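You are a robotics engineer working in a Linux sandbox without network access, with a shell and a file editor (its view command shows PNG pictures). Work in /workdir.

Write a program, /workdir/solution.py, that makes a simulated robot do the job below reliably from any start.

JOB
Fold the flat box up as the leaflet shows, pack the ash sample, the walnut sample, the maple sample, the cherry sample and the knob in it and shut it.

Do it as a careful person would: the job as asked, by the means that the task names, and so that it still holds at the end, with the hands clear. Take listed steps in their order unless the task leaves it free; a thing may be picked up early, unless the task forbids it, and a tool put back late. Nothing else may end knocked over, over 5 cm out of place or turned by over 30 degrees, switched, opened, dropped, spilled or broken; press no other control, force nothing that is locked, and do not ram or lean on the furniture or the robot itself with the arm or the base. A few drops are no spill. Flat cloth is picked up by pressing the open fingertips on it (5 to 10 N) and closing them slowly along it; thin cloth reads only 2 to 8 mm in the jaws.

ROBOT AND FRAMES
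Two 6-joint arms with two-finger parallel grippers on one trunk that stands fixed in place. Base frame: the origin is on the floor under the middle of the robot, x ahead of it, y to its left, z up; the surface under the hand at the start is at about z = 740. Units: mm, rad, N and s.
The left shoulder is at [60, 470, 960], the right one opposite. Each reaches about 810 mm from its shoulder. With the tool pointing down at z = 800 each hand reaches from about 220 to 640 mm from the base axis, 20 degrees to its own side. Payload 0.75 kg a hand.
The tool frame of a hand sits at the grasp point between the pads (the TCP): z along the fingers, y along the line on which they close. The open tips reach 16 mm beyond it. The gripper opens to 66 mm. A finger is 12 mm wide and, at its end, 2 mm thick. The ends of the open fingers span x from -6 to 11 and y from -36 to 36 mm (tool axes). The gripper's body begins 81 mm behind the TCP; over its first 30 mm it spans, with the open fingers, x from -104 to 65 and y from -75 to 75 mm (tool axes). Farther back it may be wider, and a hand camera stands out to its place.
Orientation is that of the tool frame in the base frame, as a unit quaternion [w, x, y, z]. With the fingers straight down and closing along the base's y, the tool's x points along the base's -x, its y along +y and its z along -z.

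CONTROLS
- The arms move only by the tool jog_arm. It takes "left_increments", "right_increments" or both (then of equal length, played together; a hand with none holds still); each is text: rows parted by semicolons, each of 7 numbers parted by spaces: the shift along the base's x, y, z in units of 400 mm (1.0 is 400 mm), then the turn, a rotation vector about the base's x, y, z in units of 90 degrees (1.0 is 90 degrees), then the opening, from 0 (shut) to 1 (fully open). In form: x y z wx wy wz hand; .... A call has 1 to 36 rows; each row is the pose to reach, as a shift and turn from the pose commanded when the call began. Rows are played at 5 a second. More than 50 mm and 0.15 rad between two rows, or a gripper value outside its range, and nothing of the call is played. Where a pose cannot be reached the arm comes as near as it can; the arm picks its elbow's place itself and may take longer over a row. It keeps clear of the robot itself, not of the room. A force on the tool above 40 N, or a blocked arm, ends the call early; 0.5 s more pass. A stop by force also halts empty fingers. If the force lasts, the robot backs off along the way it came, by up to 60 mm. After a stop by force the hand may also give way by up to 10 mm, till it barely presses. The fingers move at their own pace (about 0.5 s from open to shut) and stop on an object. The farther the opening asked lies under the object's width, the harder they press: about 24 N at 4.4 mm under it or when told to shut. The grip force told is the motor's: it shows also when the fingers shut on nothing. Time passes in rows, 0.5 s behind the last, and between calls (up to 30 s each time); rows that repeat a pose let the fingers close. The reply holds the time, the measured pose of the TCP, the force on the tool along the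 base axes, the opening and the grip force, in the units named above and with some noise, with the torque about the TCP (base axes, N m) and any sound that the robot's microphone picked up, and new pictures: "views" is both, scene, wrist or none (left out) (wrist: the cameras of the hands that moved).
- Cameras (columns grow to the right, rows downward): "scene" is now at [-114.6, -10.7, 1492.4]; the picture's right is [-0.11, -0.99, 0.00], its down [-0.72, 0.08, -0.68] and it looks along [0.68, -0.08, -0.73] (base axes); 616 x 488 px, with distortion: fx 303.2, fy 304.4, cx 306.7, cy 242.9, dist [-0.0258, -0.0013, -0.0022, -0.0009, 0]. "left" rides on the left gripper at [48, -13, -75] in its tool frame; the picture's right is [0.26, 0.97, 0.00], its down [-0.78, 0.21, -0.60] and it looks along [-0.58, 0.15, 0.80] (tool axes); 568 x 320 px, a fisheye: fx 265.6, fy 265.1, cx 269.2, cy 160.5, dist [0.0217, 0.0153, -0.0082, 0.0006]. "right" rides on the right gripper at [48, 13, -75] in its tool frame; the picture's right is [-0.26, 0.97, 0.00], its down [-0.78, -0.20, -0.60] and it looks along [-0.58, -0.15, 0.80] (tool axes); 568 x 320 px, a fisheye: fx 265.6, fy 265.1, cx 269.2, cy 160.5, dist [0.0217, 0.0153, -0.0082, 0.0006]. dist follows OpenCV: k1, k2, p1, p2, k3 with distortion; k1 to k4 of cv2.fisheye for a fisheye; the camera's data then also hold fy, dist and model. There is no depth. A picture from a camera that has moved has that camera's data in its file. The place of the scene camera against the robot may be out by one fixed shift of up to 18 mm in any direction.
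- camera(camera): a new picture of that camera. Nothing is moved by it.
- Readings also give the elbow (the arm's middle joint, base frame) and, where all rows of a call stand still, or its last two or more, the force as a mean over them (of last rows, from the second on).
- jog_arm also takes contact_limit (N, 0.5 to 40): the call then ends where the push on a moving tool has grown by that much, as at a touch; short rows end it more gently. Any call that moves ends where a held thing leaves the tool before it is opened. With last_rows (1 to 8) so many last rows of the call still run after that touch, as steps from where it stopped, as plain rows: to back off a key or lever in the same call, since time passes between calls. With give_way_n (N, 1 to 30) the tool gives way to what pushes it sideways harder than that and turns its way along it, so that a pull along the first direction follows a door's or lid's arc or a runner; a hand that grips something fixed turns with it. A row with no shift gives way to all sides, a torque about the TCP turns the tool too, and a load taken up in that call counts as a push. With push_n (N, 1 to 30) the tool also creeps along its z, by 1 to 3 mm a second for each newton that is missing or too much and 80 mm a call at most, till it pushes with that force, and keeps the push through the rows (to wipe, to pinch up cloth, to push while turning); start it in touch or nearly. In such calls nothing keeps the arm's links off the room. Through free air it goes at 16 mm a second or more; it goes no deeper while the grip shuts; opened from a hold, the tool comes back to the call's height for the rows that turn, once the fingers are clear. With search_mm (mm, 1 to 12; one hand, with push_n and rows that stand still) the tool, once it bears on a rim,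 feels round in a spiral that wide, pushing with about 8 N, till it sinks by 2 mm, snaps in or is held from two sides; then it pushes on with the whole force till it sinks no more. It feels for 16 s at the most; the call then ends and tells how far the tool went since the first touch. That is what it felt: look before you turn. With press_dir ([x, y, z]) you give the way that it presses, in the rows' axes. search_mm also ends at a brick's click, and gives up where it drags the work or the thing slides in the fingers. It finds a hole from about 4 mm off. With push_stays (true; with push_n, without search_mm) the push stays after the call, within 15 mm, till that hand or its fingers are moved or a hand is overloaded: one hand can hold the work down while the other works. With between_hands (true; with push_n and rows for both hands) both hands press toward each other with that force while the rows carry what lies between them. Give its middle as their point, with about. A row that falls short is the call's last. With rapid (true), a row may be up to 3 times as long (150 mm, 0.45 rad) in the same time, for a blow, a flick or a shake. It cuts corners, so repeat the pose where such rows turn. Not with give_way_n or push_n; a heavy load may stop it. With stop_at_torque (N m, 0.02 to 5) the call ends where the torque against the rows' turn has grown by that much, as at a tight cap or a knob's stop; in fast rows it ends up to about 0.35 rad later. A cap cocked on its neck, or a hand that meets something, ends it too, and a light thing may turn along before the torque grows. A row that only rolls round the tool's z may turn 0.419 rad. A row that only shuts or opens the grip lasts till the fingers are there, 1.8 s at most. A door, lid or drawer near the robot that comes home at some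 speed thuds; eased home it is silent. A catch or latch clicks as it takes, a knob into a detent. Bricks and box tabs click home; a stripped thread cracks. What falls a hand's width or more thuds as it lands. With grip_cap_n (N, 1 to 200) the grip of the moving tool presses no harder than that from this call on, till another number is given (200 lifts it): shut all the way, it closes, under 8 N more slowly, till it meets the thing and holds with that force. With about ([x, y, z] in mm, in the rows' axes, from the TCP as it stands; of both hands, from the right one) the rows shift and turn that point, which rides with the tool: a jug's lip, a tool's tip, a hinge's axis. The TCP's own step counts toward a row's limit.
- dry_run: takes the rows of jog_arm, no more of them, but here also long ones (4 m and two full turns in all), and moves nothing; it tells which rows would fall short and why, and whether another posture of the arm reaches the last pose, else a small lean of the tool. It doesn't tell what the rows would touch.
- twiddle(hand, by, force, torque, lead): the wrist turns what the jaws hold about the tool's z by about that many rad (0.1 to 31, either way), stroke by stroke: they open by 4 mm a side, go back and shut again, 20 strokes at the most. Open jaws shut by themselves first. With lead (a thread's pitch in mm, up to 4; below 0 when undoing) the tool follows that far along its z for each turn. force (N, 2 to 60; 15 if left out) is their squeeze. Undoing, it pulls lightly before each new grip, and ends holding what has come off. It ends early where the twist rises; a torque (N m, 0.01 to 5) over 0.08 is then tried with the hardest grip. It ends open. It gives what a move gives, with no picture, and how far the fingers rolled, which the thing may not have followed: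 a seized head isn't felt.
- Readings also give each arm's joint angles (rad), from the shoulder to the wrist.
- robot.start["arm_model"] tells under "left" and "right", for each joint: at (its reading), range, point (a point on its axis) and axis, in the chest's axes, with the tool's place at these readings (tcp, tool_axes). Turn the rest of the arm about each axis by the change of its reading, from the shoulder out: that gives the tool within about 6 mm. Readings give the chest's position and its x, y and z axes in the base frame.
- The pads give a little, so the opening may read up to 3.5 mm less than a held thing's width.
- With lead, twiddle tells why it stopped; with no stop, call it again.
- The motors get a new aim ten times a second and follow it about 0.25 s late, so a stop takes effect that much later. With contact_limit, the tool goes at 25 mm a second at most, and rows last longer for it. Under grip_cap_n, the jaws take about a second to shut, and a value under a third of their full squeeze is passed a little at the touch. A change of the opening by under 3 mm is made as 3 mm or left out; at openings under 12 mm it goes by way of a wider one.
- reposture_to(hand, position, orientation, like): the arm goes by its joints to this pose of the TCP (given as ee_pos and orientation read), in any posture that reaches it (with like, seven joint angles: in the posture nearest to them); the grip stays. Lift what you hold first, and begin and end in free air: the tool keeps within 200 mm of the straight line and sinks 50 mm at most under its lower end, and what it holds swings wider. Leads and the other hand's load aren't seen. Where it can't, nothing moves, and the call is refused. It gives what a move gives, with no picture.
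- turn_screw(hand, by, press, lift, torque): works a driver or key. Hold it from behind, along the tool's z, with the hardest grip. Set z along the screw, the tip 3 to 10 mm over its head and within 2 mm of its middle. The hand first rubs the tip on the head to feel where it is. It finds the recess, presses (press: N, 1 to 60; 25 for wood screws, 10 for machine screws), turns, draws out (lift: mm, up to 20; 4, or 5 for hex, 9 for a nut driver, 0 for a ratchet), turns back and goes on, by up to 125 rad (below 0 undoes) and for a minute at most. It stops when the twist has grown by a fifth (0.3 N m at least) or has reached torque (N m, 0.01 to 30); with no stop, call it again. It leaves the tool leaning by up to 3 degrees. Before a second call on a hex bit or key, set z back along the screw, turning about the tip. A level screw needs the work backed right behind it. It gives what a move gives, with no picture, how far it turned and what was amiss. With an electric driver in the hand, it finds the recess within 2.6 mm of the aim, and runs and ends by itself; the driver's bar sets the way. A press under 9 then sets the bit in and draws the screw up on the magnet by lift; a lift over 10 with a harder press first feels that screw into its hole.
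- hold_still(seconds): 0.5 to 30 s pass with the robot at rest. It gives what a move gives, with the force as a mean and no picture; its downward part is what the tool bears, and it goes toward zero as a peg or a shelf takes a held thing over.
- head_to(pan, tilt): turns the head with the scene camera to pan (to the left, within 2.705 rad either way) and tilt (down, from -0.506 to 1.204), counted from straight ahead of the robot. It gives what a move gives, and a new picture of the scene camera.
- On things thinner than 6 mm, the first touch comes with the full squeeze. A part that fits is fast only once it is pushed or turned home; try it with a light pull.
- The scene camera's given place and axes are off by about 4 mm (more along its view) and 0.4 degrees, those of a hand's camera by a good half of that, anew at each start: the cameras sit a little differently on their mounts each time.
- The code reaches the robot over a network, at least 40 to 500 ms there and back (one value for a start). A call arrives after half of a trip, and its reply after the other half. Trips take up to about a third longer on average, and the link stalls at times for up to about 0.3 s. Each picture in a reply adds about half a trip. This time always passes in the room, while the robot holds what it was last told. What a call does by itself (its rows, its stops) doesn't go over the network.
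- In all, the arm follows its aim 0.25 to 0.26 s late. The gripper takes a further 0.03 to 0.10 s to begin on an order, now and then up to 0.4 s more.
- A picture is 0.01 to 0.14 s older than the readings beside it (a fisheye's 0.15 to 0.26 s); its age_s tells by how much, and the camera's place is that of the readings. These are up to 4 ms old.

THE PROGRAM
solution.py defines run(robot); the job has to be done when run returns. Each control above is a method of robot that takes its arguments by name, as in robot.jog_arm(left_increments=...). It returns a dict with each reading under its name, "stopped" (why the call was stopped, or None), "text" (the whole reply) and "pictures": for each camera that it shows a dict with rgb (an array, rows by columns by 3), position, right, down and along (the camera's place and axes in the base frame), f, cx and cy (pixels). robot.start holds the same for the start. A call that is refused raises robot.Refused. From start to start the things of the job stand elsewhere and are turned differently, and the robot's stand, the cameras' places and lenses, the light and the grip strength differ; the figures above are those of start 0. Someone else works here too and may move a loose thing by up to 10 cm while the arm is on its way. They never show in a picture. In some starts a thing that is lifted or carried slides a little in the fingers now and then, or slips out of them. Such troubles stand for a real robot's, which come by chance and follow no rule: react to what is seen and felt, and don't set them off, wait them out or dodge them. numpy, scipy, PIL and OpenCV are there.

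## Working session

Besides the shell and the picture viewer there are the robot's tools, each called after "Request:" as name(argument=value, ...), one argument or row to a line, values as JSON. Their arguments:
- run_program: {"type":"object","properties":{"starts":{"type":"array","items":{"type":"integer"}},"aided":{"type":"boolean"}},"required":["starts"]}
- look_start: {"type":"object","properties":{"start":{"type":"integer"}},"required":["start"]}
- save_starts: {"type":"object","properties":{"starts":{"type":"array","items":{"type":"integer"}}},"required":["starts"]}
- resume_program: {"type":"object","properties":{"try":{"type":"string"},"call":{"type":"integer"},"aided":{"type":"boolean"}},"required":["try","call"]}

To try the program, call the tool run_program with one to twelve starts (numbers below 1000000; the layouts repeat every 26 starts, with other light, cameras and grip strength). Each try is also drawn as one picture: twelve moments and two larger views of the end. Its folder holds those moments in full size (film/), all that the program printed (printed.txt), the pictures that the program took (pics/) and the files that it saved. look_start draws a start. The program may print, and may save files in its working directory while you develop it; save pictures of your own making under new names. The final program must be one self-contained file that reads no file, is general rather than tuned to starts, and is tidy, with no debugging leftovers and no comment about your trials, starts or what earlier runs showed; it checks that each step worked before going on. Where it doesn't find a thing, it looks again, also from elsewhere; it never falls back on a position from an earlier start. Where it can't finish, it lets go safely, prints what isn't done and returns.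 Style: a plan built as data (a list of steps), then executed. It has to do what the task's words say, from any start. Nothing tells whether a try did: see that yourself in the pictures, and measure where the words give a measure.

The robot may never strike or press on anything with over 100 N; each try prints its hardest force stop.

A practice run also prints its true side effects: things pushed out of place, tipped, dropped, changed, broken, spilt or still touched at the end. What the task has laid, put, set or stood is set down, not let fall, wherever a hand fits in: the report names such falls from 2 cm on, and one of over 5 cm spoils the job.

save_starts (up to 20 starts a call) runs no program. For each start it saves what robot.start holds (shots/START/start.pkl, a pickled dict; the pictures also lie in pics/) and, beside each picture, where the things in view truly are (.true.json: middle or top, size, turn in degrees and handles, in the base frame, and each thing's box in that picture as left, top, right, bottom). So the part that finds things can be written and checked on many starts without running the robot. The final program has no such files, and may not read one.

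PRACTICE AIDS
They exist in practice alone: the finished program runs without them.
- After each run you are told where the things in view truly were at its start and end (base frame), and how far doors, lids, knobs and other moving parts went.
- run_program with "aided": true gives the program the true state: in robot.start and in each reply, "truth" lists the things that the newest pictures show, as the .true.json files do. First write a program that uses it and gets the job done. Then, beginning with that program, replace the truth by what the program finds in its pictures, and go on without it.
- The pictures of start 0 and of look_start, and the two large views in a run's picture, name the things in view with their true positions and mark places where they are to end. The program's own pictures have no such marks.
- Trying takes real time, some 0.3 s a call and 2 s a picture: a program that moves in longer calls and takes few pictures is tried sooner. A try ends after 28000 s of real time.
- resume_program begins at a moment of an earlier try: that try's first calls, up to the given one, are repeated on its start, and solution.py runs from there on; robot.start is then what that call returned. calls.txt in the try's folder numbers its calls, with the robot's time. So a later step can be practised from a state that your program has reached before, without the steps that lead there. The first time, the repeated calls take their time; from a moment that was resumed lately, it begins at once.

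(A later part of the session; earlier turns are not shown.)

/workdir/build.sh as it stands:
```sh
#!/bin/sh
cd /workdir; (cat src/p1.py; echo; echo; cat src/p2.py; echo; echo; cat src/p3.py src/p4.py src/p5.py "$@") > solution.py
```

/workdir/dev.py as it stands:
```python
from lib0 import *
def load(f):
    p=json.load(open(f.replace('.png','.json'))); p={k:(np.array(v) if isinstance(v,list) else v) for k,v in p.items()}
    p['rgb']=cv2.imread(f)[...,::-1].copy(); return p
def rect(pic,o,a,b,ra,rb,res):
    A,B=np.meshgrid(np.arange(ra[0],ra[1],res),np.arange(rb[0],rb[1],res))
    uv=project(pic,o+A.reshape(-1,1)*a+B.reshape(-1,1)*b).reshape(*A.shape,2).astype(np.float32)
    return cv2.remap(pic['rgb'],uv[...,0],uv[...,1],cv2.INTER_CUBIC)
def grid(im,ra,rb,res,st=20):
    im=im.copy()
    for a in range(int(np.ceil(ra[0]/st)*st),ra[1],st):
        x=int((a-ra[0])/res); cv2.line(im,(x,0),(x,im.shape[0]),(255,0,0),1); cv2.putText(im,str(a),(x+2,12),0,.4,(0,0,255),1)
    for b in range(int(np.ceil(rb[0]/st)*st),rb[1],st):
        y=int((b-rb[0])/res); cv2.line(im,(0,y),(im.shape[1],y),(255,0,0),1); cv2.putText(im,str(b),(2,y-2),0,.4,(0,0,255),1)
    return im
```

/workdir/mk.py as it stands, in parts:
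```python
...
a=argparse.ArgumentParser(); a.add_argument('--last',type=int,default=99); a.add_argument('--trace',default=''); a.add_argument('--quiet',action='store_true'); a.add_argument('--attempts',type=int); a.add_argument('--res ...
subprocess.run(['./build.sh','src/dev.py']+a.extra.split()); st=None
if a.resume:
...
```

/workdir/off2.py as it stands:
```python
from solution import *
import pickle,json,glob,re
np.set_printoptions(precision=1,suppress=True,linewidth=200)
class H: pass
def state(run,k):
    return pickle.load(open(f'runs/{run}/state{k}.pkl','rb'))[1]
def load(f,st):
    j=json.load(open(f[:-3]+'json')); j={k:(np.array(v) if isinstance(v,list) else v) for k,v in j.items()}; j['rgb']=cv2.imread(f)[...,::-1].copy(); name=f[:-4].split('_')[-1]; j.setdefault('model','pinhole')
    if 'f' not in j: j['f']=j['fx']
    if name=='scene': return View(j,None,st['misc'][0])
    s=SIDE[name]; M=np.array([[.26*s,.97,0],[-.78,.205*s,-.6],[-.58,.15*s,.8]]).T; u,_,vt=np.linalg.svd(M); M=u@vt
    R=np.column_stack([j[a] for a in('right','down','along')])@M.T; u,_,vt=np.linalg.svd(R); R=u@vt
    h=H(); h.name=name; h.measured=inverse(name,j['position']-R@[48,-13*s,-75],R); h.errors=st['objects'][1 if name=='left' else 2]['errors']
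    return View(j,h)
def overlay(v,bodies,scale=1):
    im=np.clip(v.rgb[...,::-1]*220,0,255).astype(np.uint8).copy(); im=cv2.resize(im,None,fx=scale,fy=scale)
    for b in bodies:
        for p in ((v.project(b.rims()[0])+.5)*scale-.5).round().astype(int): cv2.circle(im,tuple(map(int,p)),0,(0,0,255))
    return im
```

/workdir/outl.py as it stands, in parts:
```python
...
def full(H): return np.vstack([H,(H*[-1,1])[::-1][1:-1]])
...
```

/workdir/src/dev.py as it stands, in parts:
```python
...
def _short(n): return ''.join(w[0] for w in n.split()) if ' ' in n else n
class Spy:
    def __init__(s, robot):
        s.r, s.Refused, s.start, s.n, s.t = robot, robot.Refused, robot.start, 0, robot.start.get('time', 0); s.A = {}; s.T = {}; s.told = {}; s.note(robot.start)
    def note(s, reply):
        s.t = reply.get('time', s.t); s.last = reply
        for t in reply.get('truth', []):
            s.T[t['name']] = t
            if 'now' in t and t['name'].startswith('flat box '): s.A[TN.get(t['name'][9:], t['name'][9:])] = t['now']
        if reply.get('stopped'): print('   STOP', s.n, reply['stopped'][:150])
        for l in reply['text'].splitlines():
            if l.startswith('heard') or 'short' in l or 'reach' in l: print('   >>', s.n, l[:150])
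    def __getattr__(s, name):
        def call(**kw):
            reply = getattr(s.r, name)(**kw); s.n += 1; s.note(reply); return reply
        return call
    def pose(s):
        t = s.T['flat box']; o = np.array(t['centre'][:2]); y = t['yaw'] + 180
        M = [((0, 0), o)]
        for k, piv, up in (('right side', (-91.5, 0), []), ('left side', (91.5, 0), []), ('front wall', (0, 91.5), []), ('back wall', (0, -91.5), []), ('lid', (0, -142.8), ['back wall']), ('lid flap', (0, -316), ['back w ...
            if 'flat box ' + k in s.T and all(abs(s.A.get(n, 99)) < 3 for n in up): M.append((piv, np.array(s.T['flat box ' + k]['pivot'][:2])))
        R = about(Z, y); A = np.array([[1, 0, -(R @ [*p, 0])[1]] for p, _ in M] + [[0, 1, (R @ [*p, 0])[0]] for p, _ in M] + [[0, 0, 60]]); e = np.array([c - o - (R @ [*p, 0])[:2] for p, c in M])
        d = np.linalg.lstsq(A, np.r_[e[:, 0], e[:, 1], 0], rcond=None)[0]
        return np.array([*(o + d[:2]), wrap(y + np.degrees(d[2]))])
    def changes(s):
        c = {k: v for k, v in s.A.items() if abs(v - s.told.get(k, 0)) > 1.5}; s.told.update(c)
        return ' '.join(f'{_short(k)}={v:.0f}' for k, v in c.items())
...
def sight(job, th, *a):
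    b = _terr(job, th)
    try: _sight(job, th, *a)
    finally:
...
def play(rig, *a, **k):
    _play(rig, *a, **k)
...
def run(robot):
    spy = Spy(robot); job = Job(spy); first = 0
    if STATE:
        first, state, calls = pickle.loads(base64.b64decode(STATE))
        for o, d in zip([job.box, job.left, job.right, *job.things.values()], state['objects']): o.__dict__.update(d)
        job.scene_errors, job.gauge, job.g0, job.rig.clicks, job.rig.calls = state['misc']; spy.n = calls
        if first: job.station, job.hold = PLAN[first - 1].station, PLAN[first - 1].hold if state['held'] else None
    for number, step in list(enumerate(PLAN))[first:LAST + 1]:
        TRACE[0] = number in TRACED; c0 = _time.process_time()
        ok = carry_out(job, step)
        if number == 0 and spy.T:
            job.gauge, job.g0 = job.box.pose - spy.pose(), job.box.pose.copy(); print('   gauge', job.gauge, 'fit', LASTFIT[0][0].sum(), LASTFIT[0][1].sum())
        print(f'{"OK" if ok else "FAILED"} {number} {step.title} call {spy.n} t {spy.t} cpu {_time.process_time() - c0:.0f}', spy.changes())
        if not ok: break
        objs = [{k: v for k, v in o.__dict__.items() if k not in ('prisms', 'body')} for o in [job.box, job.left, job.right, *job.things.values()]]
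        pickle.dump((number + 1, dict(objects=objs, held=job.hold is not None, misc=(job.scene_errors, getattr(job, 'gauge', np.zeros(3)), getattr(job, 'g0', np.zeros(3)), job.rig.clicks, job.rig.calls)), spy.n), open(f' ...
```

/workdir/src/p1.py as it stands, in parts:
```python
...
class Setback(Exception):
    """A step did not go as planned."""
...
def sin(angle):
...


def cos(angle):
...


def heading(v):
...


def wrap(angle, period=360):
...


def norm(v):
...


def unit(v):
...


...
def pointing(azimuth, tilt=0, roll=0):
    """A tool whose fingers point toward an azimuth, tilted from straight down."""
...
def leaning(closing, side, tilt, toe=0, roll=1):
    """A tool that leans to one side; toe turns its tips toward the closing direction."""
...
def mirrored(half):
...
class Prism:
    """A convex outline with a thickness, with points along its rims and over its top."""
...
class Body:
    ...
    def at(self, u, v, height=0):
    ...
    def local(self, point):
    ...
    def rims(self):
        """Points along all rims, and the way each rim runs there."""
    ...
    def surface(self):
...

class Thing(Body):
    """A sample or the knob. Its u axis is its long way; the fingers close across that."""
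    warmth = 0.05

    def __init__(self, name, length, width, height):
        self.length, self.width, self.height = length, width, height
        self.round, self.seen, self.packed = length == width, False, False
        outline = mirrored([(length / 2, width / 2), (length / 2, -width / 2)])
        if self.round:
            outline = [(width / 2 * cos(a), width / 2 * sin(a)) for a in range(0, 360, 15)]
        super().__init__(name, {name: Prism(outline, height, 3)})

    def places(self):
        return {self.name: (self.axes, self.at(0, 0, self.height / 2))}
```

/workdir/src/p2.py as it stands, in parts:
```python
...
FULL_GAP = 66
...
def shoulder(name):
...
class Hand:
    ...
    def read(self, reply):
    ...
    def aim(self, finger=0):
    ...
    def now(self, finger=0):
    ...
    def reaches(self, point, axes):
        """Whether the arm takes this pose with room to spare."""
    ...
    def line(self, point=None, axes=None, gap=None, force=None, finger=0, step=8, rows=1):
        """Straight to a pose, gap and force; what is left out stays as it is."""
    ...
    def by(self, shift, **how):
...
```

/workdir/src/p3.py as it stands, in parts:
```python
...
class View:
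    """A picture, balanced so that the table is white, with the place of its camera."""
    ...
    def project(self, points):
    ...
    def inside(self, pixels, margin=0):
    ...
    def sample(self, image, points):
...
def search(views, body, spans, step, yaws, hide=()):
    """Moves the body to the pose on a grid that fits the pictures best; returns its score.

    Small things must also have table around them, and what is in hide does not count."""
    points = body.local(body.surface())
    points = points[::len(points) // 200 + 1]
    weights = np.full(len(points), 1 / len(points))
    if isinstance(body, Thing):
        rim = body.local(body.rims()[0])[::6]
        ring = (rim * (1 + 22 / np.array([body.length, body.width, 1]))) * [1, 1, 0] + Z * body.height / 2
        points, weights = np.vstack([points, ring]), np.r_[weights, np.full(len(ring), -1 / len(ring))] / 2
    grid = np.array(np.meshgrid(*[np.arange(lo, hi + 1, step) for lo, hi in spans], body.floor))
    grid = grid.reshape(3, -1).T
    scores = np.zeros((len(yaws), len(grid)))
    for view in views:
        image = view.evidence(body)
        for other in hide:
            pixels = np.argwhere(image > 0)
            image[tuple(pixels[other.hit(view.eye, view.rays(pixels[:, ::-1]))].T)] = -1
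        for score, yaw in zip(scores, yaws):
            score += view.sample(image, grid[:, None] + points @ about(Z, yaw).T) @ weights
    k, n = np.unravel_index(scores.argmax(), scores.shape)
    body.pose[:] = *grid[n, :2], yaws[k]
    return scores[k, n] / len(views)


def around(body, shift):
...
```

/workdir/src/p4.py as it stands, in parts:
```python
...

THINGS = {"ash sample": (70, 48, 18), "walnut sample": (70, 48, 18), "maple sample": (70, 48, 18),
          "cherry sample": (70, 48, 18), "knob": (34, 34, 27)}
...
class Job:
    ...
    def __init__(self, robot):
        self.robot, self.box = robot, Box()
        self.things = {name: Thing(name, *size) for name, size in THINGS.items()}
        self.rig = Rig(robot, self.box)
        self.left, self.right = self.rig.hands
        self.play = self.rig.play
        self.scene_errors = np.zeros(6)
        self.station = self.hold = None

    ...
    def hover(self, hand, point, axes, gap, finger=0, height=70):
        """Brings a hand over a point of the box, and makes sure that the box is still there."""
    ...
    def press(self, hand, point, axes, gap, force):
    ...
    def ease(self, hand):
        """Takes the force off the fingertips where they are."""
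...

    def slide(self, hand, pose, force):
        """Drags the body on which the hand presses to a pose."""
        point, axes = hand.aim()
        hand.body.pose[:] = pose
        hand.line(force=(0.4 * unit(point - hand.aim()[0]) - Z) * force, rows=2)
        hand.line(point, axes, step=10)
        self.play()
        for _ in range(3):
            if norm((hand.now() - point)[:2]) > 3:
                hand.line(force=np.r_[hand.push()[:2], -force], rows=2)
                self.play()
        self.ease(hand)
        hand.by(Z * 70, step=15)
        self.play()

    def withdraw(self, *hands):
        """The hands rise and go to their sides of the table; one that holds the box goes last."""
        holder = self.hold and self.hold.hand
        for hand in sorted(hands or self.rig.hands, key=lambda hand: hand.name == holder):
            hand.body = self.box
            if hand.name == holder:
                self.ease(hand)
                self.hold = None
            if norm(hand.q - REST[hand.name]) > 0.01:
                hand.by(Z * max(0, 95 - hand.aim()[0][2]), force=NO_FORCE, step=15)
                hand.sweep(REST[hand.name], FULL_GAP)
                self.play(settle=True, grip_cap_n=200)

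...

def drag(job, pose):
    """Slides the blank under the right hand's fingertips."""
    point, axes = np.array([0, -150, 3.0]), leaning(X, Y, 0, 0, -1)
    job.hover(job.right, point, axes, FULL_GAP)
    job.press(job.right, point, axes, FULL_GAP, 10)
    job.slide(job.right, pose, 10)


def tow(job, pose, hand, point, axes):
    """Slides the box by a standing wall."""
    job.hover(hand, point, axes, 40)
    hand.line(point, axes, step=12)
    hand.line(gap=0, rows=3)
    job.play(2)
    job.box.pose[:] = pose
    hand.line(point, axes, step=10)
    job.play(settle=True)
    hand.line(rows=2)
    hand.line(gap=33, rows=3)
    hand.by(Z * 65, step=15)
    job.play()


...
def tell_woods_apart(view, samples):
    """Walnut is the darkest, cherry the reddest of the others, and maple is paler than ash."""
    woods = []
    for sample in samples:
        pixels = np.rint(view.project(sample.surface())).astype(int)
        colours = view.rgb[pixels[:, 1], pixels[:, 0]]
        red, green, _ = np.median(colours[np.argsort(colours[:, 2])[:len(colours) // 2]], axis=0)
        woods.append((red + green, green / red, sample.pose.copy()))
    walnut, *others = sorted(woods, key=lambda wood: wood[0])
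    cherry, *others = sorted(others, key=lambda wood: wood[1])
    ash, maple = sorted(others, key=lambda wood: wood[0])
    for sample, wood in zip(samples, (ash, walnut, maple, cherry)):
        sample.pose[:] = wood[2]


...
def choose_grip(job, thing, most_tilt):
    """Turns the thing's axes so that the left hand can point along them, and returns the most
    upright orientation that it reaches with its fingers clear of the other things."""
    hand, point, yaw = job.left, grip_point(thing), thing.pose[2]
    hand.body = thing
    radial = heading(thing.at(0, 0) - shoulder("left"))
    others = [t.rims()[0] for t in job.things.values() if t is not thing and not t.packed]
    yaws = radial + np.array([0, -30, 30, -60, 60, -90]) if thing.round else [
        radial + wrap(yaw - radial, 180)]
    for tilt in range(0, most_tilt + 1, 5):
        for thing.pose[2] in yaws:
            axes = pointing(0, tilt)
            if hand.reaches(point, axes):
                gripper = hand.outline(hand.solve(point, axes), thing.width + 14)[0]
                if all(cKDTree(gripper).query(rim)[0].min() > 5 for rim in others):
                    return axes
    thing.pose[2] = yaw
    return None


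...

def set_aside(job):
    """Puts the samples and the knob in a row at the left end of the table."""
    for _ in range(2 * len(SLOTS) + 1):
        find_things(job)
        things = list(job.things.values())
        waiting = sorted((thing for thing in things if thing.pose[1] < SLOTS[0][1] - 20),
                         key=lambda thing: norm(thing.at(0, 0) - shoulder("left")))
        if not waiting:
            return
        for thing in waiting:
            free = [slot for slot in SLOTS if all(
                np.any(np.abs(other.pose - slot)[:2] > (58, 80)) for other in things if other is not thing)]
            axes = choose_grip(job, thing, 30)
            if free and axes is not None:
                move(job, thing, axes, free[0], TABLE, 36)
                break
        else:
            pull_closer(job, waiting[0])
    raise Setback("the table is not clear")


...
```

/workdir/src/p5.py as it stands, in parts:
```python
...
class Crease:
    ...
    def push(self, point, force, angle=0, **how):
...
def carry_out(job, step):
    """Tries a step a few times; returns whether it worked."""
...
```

```bash
cd /workdir && python3 - <<'EOF'
p=open('src/p1.py').read()
a=p.index('class Thing(Body):')
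p=p[:a]+'''class Thing(Body):
    """A sample or the knob, in tiers of length, width, bottom and top. Its u axis is its long
    way; the fingers close across that."""
    warmth = 0.05

    def __init__(self, name, tiers):
        self.tiers, self.seen, self.packed = tiers, False, False
        length, self.width, _, self.height = tiers[-1]
        self.round = length == self.width
        super().__init__(name, {k: Prism(self.outline(*tier[:2]), tier[3] - tier[2], 3)
                                for k, tier in enumerate(tiers)})
        self.ring = Prism(self.outline(length + 22, self.width + 22), 0, 6).rim[::2] + Z * self.height / 2

    def outline(self, length, width):
        if self.round:
            return [(width / 2 * cos(a), width / 2 * sin(a)) for a in range(0, 360, 15)]
        return mirrored([(length / 2, width / 2), (length / 2, -width / 2)])

    def places(self):
        return {k: (self.axes, self.at(0, 0, (tier[2] + tier[3]) / 2)) for k, tier in enumerate(self.tiers)}
'''
open('src/p1.py','w').write(p)
p=open('src/p3.py').read()
a=p.index("        rim = body.local(body.rims()[0])[::6]"); b=p.index("    grid = np.array(np.meshgrid(*[np.arange(lo, hi + 1, step)")
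p=p[:a]+'''        points = np.vstack([points, body.ring])
        weights = np.r_[weights, np.full(len(body.ring), -1 / len(body.ring))] / 2
'''+p[b:]
open('src/p3.py','w').write(p)
p=open('src/p4.py').read()
a=p.index("THINGS = {"); b=p.index("REST = ")
p=p[:a]+'''THINGS = {f"{wood} sample": [(70, 48, 0, 18)] for wood in ("ash", "walnut", "maple", "cherry")}
THINGS["knob"] = [(24, 24, 0, 15), (33.5, 33.5, 15, 22)]
'''+p[b:]
p=p.replace("Thing(name, *size) for name, size in","Thing(name, tiers) for name, tiers in")
open('src/p4.py','w').write(p)
EOF
./build.sh; cat > t3.py <<'EOF'
from off2 import *
for s in range(26):
    st=pickle.load(open(f'shots/{s}/start.pkl','rb')); T={t['name']:t for t in json.load(open(glob.glob(f'shots/{s}/pics/*scene.true.json')[0]))['things']}
    v=View(st['pictures']['scene'],errors=np.zeros(6)); out=''
    for n in ('ash','maple','cherry','walnut'):
        th=Thing(n,THINGS[n+' sample']); t=T[n+' sample']; th.pose[:]=*t['centre'][:2],t['yaw']+90; sc=search([v],th,around(th,15),3,[th.pose[2]])
        def col(P): px=np.rint(v.project(P)).astype(int); px=px[v.inside(px)]; return v.rgb[px[:,1],px[:,0]]
        c=col(th.surface()); c=np.median(c[np.argsort(c[:,2])[:len(c)//2]],axis=0); tb=np.percentile(col(np.array([th.at(*p) for p in th.ring*1.2]))[:,2],75)
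        out+=f' | {sc:.2f} {c[0]:.2f} {c[0]/tb:.2f} {c[2]/tb:.2f} {c[1]/c[0]:.2f} {c[2]/c[0]:.2f}' if n in('ash','maple') else f' | {c[0]/tb:.2f} {c[1]/c[0]:.2f}'
    print(s,out)
EOF
python3 t3.py
```

```text
0  | 0.91 0.95 0.96 0.77 0.93 0.79 | 0.28 0.16 0.16 0.17 1.02 1.06 | 0.93 0.67 | 0.49 0.81
1  | 0.92 0.93 1.05 0.78 0.90 0.74 | 0.86 1.05 1.14 0.89 0.91 0.78 | 0.81 0.57 | 0.42 0.76
2  | 0.92 0.92 1.07 0.80 0.90 0.75 | 0.69 1.00 1.12 0.92 0.95 0.82 | 0.89 0.62 | 0.46 0.77
3  | 0.95 0.85 0.89 0.66 0.90 0.74 | 0.91 1.08 1.17 0.91 0.92 0.78 | 0.86 0.61 | 0.47 0.78
4  | 0.93 0.87 1.03 0.78 0.90 0.76 | 0.90 0.99 1.15 0.90 0.92 0.78 | 0.86 0.62 | 0.44 0.79
5  | 0.83 0.84 0.98 0.76 0.91 0.77 | 0.36 0.72 0.75 0.63 0.95 0.83 | 0.87 0.65 | 0.48 0.77
6  | 0.86 0.97 1.06 0.80 0.91 0.75 | 0.67 1.05 1.09 0.90 0.97 0.83 | 0.87 0.62 | 0.45 0.79
7  | 0.94 0.96 1.04 0.78 0.90 0.75 | 0.95 1.10 1.18 0.91 0.92 0.78 | 0.78 0.61 | 0.46 0.78
8  | 0.91 0.85 1.02 0.76 0.90 0.75 | 0.73 0.78 0.88 0.69 0.92 0.79 | 0.86 0.62 | 0.42 0.78
9  | 0.95 0.86 0.95 0.71 0.90 0.74 | 0.71 1.00 1.09 0.88 0.95 0.81 | 0.93 0.62 | 0.49 0.77
10  | 0.91 0.91 1.05 0.78 0.90 0.75 | 0.86 1.05 1.15 0.90 0.92 0.78 | 0.86 0.62 | 0.47 0.78
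11  | 0.85 0.89 0.94 0.70 0.90 0.75 | 0.67 0.78 0.83 0.70 0.95 0.84 | 0.82 0.62 | 0.46 0.78
12  | 0.93 0.85 0.89 0.66 0.90 0.73 | 0.91 1.00 1.09 0.88 0.93 0.80 | 0.85 0.61 | 0.45 0.78
13  | 0.92 0.88 0.97 0.73 0.90 0.75 | 0.74 0.30 0.33 0.27 0.92 0.82 | 0.86 0.62 | 0.45 0.78
14  | 0.89 0.93 1.04 0.81 0.92 0.77 | 0.73 0.91 0.97 0.88 0.98 0.91 | 0.88 0.64 | 0.46 0.78
15  | 0.91 0.90 1.01 0.76 0.91 0.76 | 0.87 1.04 1.09 0.87 0.93 0.80 | 0.88 0.64 | 0.46 0.79
16  | 0.84 0.84 1.01 0.75 0.91 0.74 | 0.81 0.95 1.02 0.89 0.96 0.87 | 0.92 0.61 | 0.44 0.78
17  | 0.93 0.91 1.00 0.75 0.90 0.75 | 0.88 0.95 1.09 0.90 0.93 0.82 | 0.89 0.61 | 0.44 0.79
18  | 0.94 0.96 1.00 0.77 0.91 0.77 | 0.86 1.04 1.14 0.90 0.92 0.79 | 0.89 0.63 | 0.45 0.78
19  | 0.93 0.93 1.05 0.80 0.91 0.76 | 0.88 1.05 1.11 0.90 0.93 0.81 | 0.82 0.62 | 0.44 0.79
20  | 0.89 0.95 1.04 0.77 0.90 0.75 | 0.85 1.07 1.14 0.90 0.93 0.79 | 0.78 0.61 | 0.45 0.77
21  | 0.90 0.92 1.00 0.75 0.91 0.75 | 0.88 1.04 1.11 0.88 0.93 0.79 | 0.89 0.63 | 0.46 0.78
22  | 0.95 0.90 1.01 0.76 0.91 0.76 | 0.90 0.97 1.05 0.87 0.95 0.83 | 0.89 0.62 | 0.45 0.78
23  | 0.90 0.95 1.06 0.80 0.90 0.75 | 0.84 1.07 1.12 0.89 0.92 0.79 | 0.84 0.62 | 0.46 0.78
24  | 0.93 0.98 1.08 0.82 0.90 0.75 | 0.82 1.09 1.14 0.89 0.92 0.78 | 0.79 0.60 | 0.46 0.78
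25  | 0.86 0.94 1.00 0.78 0.93 0.78 | 0.26 0.24 0.25 0.23 0.97 0.92 | 0.91 0.66 | 0.52 0.80
```

```bash
cd /workdir && python3 - <<'EOF'
p=open('src/p4.py').read()
a=p.index("    def slide(self, hand, pose, force):"); b=p.index("    def withdraw(self, *hands):")
p=p[:a]+'''    def slide(self, hands, pose, force):
        """Drags the body on which the hands press to a pose."""
        grips = [(hand, np.r_[hand.now()[:2], hand.aim()[0][2]], hand.aim()[1]) for hand in hands]
        hands[0].body.pose[:] = pose
        rows = max(norm(point - hand.aim()[0]) for hand, point, _ in grips) / 10
        for hand, point, axes in grips:
            hand.line(force=(0.4 * unit(point - hand.aim()[0]) - Z) * force, rows=2)
            hand.line(point, axes, step=12, rows=max(rows, 2))
        self.play()
        for _ in range(4):
            if any(norm((hand.now() - point)[:2]) > 2.5 for hand, point, _ in grips):
                for hand in hands:
                    hand.line(force=np.r_[hand.push()[:2], -force], rows=2)
                self.play()
        for hand in hands:
            self.ease(hand)
            hand.by(Z * 70, step=15)
        self.play()

'''+p[b:]
a=p.index("def drag(job, pose):"); b=p.index("def tow(job")
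p=p[:a]+'''def touching(hand, point):
    """The most upright orientation in which a hand reaches a point, or None."""
    radial = heading(point - hand.body.local(shoulder(hand.name)))
    return next((pointing(radial, tilt) for tilt in range(0, 51, 5)
                 if hand.reaches(point, pointing(radial, tilt))), None)


def drag(job, pose):
    """Slides the blank under the fingertips. It takes both hands to turn it truly, but the
    right one may have to bring it within reach of the left first."""
    grips = [(job.right, np.array([0, -60, 3.0]), leaning(X, Y, 0, 0, -1), FULL_GAP)]
    if norm(job.box.pose[:2] - pose[:2]) < 100:
        grips = [(hand, point, touching(hand, point), 10) for hand, point in
                 ((job.right, np.array([0, -170, 3.0])), (job.left, np.array([0, 115, 3.0])))]
    for hand, point, axes, gap in grips:
        if axes is None:
            raise Setback("the blank is out of reach")
        job.hover(hand, point, axes, gap)
        job.press(hand, point, axes, gap, 10)
    job.slide([grip[0] for grip in grips], pose, 10)


'''+p[b:]
a=p.index("    radial = heading(thing.at(0, 0) - shoulder(\"left\"))\n    axes = next("); b=p.index("def set_aside(job):")
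p=p[:a]+'''    axes = touching(hand, point)
    if axes is None:
        raise Setback(f"the {thing.name} is out of reach")
    sight(job, thing, point, axes, FULL_GAP)
    hand.line(point + Z * 30, axes, thing.width / 2, step=15)
    job.press(hand, point, axes, thing.width / 2, 8)
    job.slide([hand], (520, 190, thing.pose[2] - wrap(thing.pose[2] + 30, 180) / 2), 8)


'''+p[b:]
p=p.replace('''        red, green, _ = np.median(colours[np.argsort(colours[:, 2])[:len(colours) // 2]], axis=0)
        woods.append((red + green, green / red, sample.pose.copy()))
    walnut, *others = sorted(woods, key=lambda wood: wood[0])
    cherry, *others = sorted(others, key=lambda wood: wood[1])
    ash, maple = sorted(others, key=lambda wood: wood[0])
''','''        red, _, blue = np.median(colours[np.argsort(colours[:, 2])[:len(colours) // 2]], axis=0)
        woods.append((red, blue / red, sample.pose.copy()))
    walnut, *others = sorted(woods, key=lambda wood: wood[0])
    cherry, ash, maple = sorted(others, key=lambda wood: wood[1])
''').replace("Walnut is the darkest, cherry the reddest of the others, and maple is paler than ash.","Walnut is the darkest; of the others cherry has the deepest colour and maple the palest.")
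open('src/p4.py','w').write(p)

p=open('src/dev.py').read()
p=p.replace("        for t in reply.get('truth', []):\n","        if any(t['name'] == 'flat box' for t in reply.get('truth', [])): s.F = {t['name']: t for t in reply['truth']}\n        for t in reply.get('truth', []):\n")
p=p.replace("t = s.T['flat box']; o =","t = s.F['flat box']; o =").replace("if 'flat box ' + k in s.T and","if 'flat box ' + k in s.F and").replace("np.array(s.T['flat box ' + k]['pivot']","np.array(s.F['flat box ' + k]['pivot']")
p=p.replace("class Spy:","""_print, _log = print, open('log.txt', 'w')
def print(*a):
    _print(*a, file=_log, flush=True); t = ' '.join(map(str, a))
    if not t.startswith((' ', 'OK')): _print(t[:150])
class Spy:""")
p=p.replace("        ok = carry_out(job, step)\n","        try: ok = carry_out(job, step)\n        except Exception: print(' ' + traceback.format_exc()); print('CRASH', number, traceback.format_exc()[-300:]); return\n")
open('src/dev.py','w').write(p)
EOF
./build.sh; python3 mock.py start | grep -E "SETBACK|few|drag" | sort | uniq -c | sort -k3 | cut -c1-170 | awk 'NR<4 || /SETB|few/'; for o in "8 -8 3" "8 -8 -3" "-8 8 3" "8 8 -3" "-8 -8 3" "12 -12 0" "12 12 0"; do echo "== $o"; python3 mock.py fold $o | grep -E -A1 "SETBACK|room=[0-9]\.|room=-" | cut -c1-150; done
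```

```text
      1    drag swing-box=70.0(base) swing-z=73.0 swing-thing=292.75 room=268.59 -x=-510.0 elbow=1.25 wrist=0.63 -lift=-0.84
      1    drag swing-box=70.0(base) swing-z=73.0 swing-thing=292.75 room=268.59 -x=-510.0 elbow=1.25 wrist=0.64 -lift=-0.84
      2    drag swing-box=70.0(base) swing-z=73.0 swing-thing=292.75 room=268.59 -x=-510.0 elbow=1.25 wrist=0.65 -lift=-0.84
== 8 -8 3
== 8 -8 -3
== -8 8 3
== 8 8 -3
== -8 -8 3
== 12 -12 0
== 12 12 0Traceback (most recent call last):
  File "/workdir/mock.py", line 65, in <module>
    set_aside(job); print(); show(n); job.prepare(PLAN[2].station,None); show('   drag')
                             ~~~~^^^
  File "/workdir/mock.py", line 50, in show
    def show(tag): print(tag,' '.join(f'{k}={v[0]}{"("+v[1]+")" if v[1] else ""}' for k,v in LOG.items())); LOG.clear()
                             ~~~~~~~~^^^^^^^^^^^^^^^^^^^^^^^^^^^^^^^^^^^^^^^^^^^^^^^^^^^^^^^^^^^^^^^^^^^^
  File "/workdir/mock.py", line 50, in <genexpr>
    def show(tag): print(tag,' '.join(f'{k}={v[0]}{"("+v[1]+")" if v[1] else ""}' for k,v in LOG.items())); LOG.clear()
                                                   ~~~^~~~~
TypeError: can only concatenate str (not "int") to str
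Traceback (most recent call last):
  File "/workdir/mock.py", line 74, in <module>
    show(f'{st.title[:22]:22} {job.rig.time:.0f}')
    ~~~~^^^^^^^^^^^^^^^^^^^^^^^^^^^^^^^^^^^^^^^^^^
  File "/workdir/mock.py", line 50, in show
    def show(tag): print(tag,' '.join(f'{k}={v[0]}{"("+v[1]+")" if v[1] else ""}' for k,v in LOG.items())); LOG.clear()
                             ~~~~~~~~^^^^^^^^^^^^^^^^^^^^^^^^^^^^^^^^^^^^^^^^^^^^^^^^^^^^^^^^^^^^^^^^^^^^
  File "/workdir/mock.py", line 50, in <genexpr>
    def show(tag): print(tag,' '.join(f'{k}={v[0]}{"("+v[1]+")" if v[1] else ""}' for k,v in LOG.items())); LOG.clear()
                                                   ~~~^~~~~
TypeError: can only concatenate str (not "int") to str
Traceback (most recent call last):
  File "/workdir/mock.py", line 74, in <module>
    show(f'{st.title[:22]:22} {job.rig.time:.0f}')
    ~~~~^^^^^^^^^^^^^^^^^^^^^^^^^^^^^^^^^^^^^^^^^^
  File "/workdir/mock.py", line 50, in show
    def show(tag): print(tag,' '.join(f'{k}={v[0]}{"("+v[1]+")" if v[1] else ""}' for k,v in LOG.items())); LOG.clear()
                             ~~~~~~~~^^^^^^^^^^^^^^^^^^^^^^^^^^^^^^^^^^^^^^^^^^^^^^^^^^^^^^^^^^^^^^^^^^^^
  File "/workdir/mock.py", line 50, in <genexpr>
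    def show(tag): print(tag,' '.join(f'{k}={v[0]}{"("+v[1]+")" if v[1] else ""}' for k,v in LOG.items())); LOG.clear()
                                                   ~~~^~~~~
TypeError: can only concatenate str (not "int") to str
Traceback (most recent call last):
  File "/workdir/mock.py", line 74, in <module>
    show(f'{st.title[:22]:22} {job.rig.time:.0f}')
    ~~~~^^^^^^^^^^^^^^^^^^^^^^^^^^^^^^^^^^^^^^^^^^
  File "/workdir/mock.py", line 50, in show
    def show(tag): print(tag,' '.join(f'{k}={v[0]}{"("+v[1]+")" if v[1] else ""}' for k,v in LOG.items())); LOG.clear()
                             ~~~~~~~~^^^^^^^^^^^^^^^^^^^^^^^^^^^^^^^^^^^^^^^^^^^^^^^^^^^^^^^^^^^^^^^^^^^^
  File "/workdir/mock.py", line 50, in <genexpr>
    def show(tag): print(tag,' '.join(f'{k}={v[0]}{"("+v[1]+")" if v[1] else ""}' for k,v in LOG.items())); LOG.clear()
                                                   ~~~^~~~~
TypeError: can only concatenate str (not "int") to str
Traceback (most recent call last):
  File "/workdir/mock.py", line 74, in <module>
    show(f'{st.title[:22]:22} {job.rig.time:.0f}')
    ~~~~^^^^^^^^^^^^^^^^^^^^^^^^^^^^^^^^^^^^^^^^^^
  File "/workdir/mock.py", line 50, in show
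    def show(tag): print(tag,' '.join(f'{k}={v[0]}{"("+v[1]+")" if v[1] else ""}' for k,v in LOG.items())); LOG.clear()
                             ~~~~~~~~^^^^^^^^^^^^^^^^^^^^^^^^^^^^^^^^^^^^^^^^^^^^^^^^^^^^^^^^^^^^^^^^^^^^
  File "/workdir/mock.py", line 50, in <genexpr>
    def show(tag): print(tag,' '.join(f'{k}={v[0]}{"("+v[1]+")" if v[1] else ""}' for k,v in LOG.items())); LOG.clear()
                                                   ~~~^~~~~
TypeError: can only concatenate str (not "int") to str
Traceback (most recent call last):
  File "/workdir/mock.py", line 74, in <module>
    show(f'{st.title[:22]:22} {job.rig.time:.0f}')
    ~~~~^^^^^^^^^^^^^^^^^^^^^^^^^^^^^^^^^^^^^^^^^^
  File "/workdir/mock.py", line 50, in show
    def show(tag): print(tag,' '.join(f'{k}={v[0]}{"("+v[1]+")" if v[1] else ""}' for k,v in LOG.items())); LOG.clear()
                             ~~~~~~~~^^^^^^^^^^^^^^^^^^^^^^^^^^^^^^^^^^^^^^^^^^^^^^^^^^^^^^^^^^^^^^^^^^^^
  File "/workdir/mock.py", line 50, in <genexpr>
    def show(tag): print(tag,' '.join(f'{k}={v[0]}{"("+v[1]+")" if v[1] else ""}' for k,v in LOG.items())); LOG.clear()
                                                   ~~~^~~~~
TypeError: can only concatenate str (not "int") to str
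Traceback (most recent call last):
  File "/workdir/mock.py", line 74, in <module>
    show(f'{st.title[:22]:22} {job.rig.time:.0f}')
    ~~~~^^^^^^^^^^^^^^^^^^^^^^^^^^^^^^^^^^^^^^^^^^
  File "/workdir/mock.py", line 50, in show
    def show(tag): print(tag,' '.join(f'{k}={v[0]}{"("+v[1]+")" if v[1] else ""}' for k,v in LOG.items())); LOG.clear()
                             ~~~~~~~~^^^^^^^^^^^^^^^^^^^^^^^^^^^^^^^^^^^^^^^^^^^^^^^^^^^^^^^^^^^^^^^^^^^^
  File "/workdir/mock.py", line 50, in <genexpr>
    def show(tag): print(tag,' '.join(f'{k}={v[0]}{"("+v[1]+")" if v[1] else ""}' for k,v in LOG.items())); LOG.clear()
                                                   ~~~^~~~~
TypeError: can only concatenate str (not "int") to str
Traceback (most recent call last):
  File "/workdir/mock.py", line 74, in <module>
    show(f'{st.title[:22]:22} {job.rig.time:.0f}')
    ~~~~^^^^^^^^^^^^^^^^^^^^^^^^^^^^^^^^^^^^^^^^^^
  File "/workdir/mock.py", line 50, in show
    def show(tag): print(tag,' '.join(f'{k}={v[0]}{"("+v[1]+")" if v[1] else ""}' for k,v in LOG.items())); LOG.clear()
                             ~~~~~~~~^^^^^^^^^^^^^^^^^^^^^^^^^^^^^^^^^^^^^^^^^^^^^^^^^^^^^^^^^^^^^^^^^^^^
  File "/workdir/mock.py", line 50, in <genexpr>
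    def show(tag): print(tag,' '.join(f'{k}={v[0]}{"("+v[1]+")" if v[1] else ""}' for k,v in LOG.items())); LOG.clear()
                                                   ~~~^~~~~
TypeError: can only concatenate str (not "int") to str
```

```bash
cd /workdir && ls && wc -l src/*.py solution.py
```

```text
boxm.py
build.sh
calib.pkl
cals.py
clr.py
dev.py
dry.py
e1.py
e10.py
e11.py
e12.py
e13.py
e14.py
e15.py
e16.py
e2.py
e3.py
e4.py
e5.py
e6.py
e7.py
e8.py
e9.py
errm.py
errm2.py
fine.py
fold.py
fr.py
kin.py
lib0.py
lib1.py
lib2.py
mk.py
mk.sh
mkcal.py
mkr.py
mock.py
mont.py
off.py
off2.py
outl.py
ov.py
parts.py
pics
rc.py
runs
shots
solution.py
src
start0
stf.py
t1.py
t2.py
t3.py
top.py
tv1.py
tv2.py
tv3.py
x.py
   100 src/dev.py
   223 src/p1.py
   269 src/p2.py
   259 src/p3.py
   452 src/p4.py
   471 src/p5.py
  1678 solution.py
  3452 total
```

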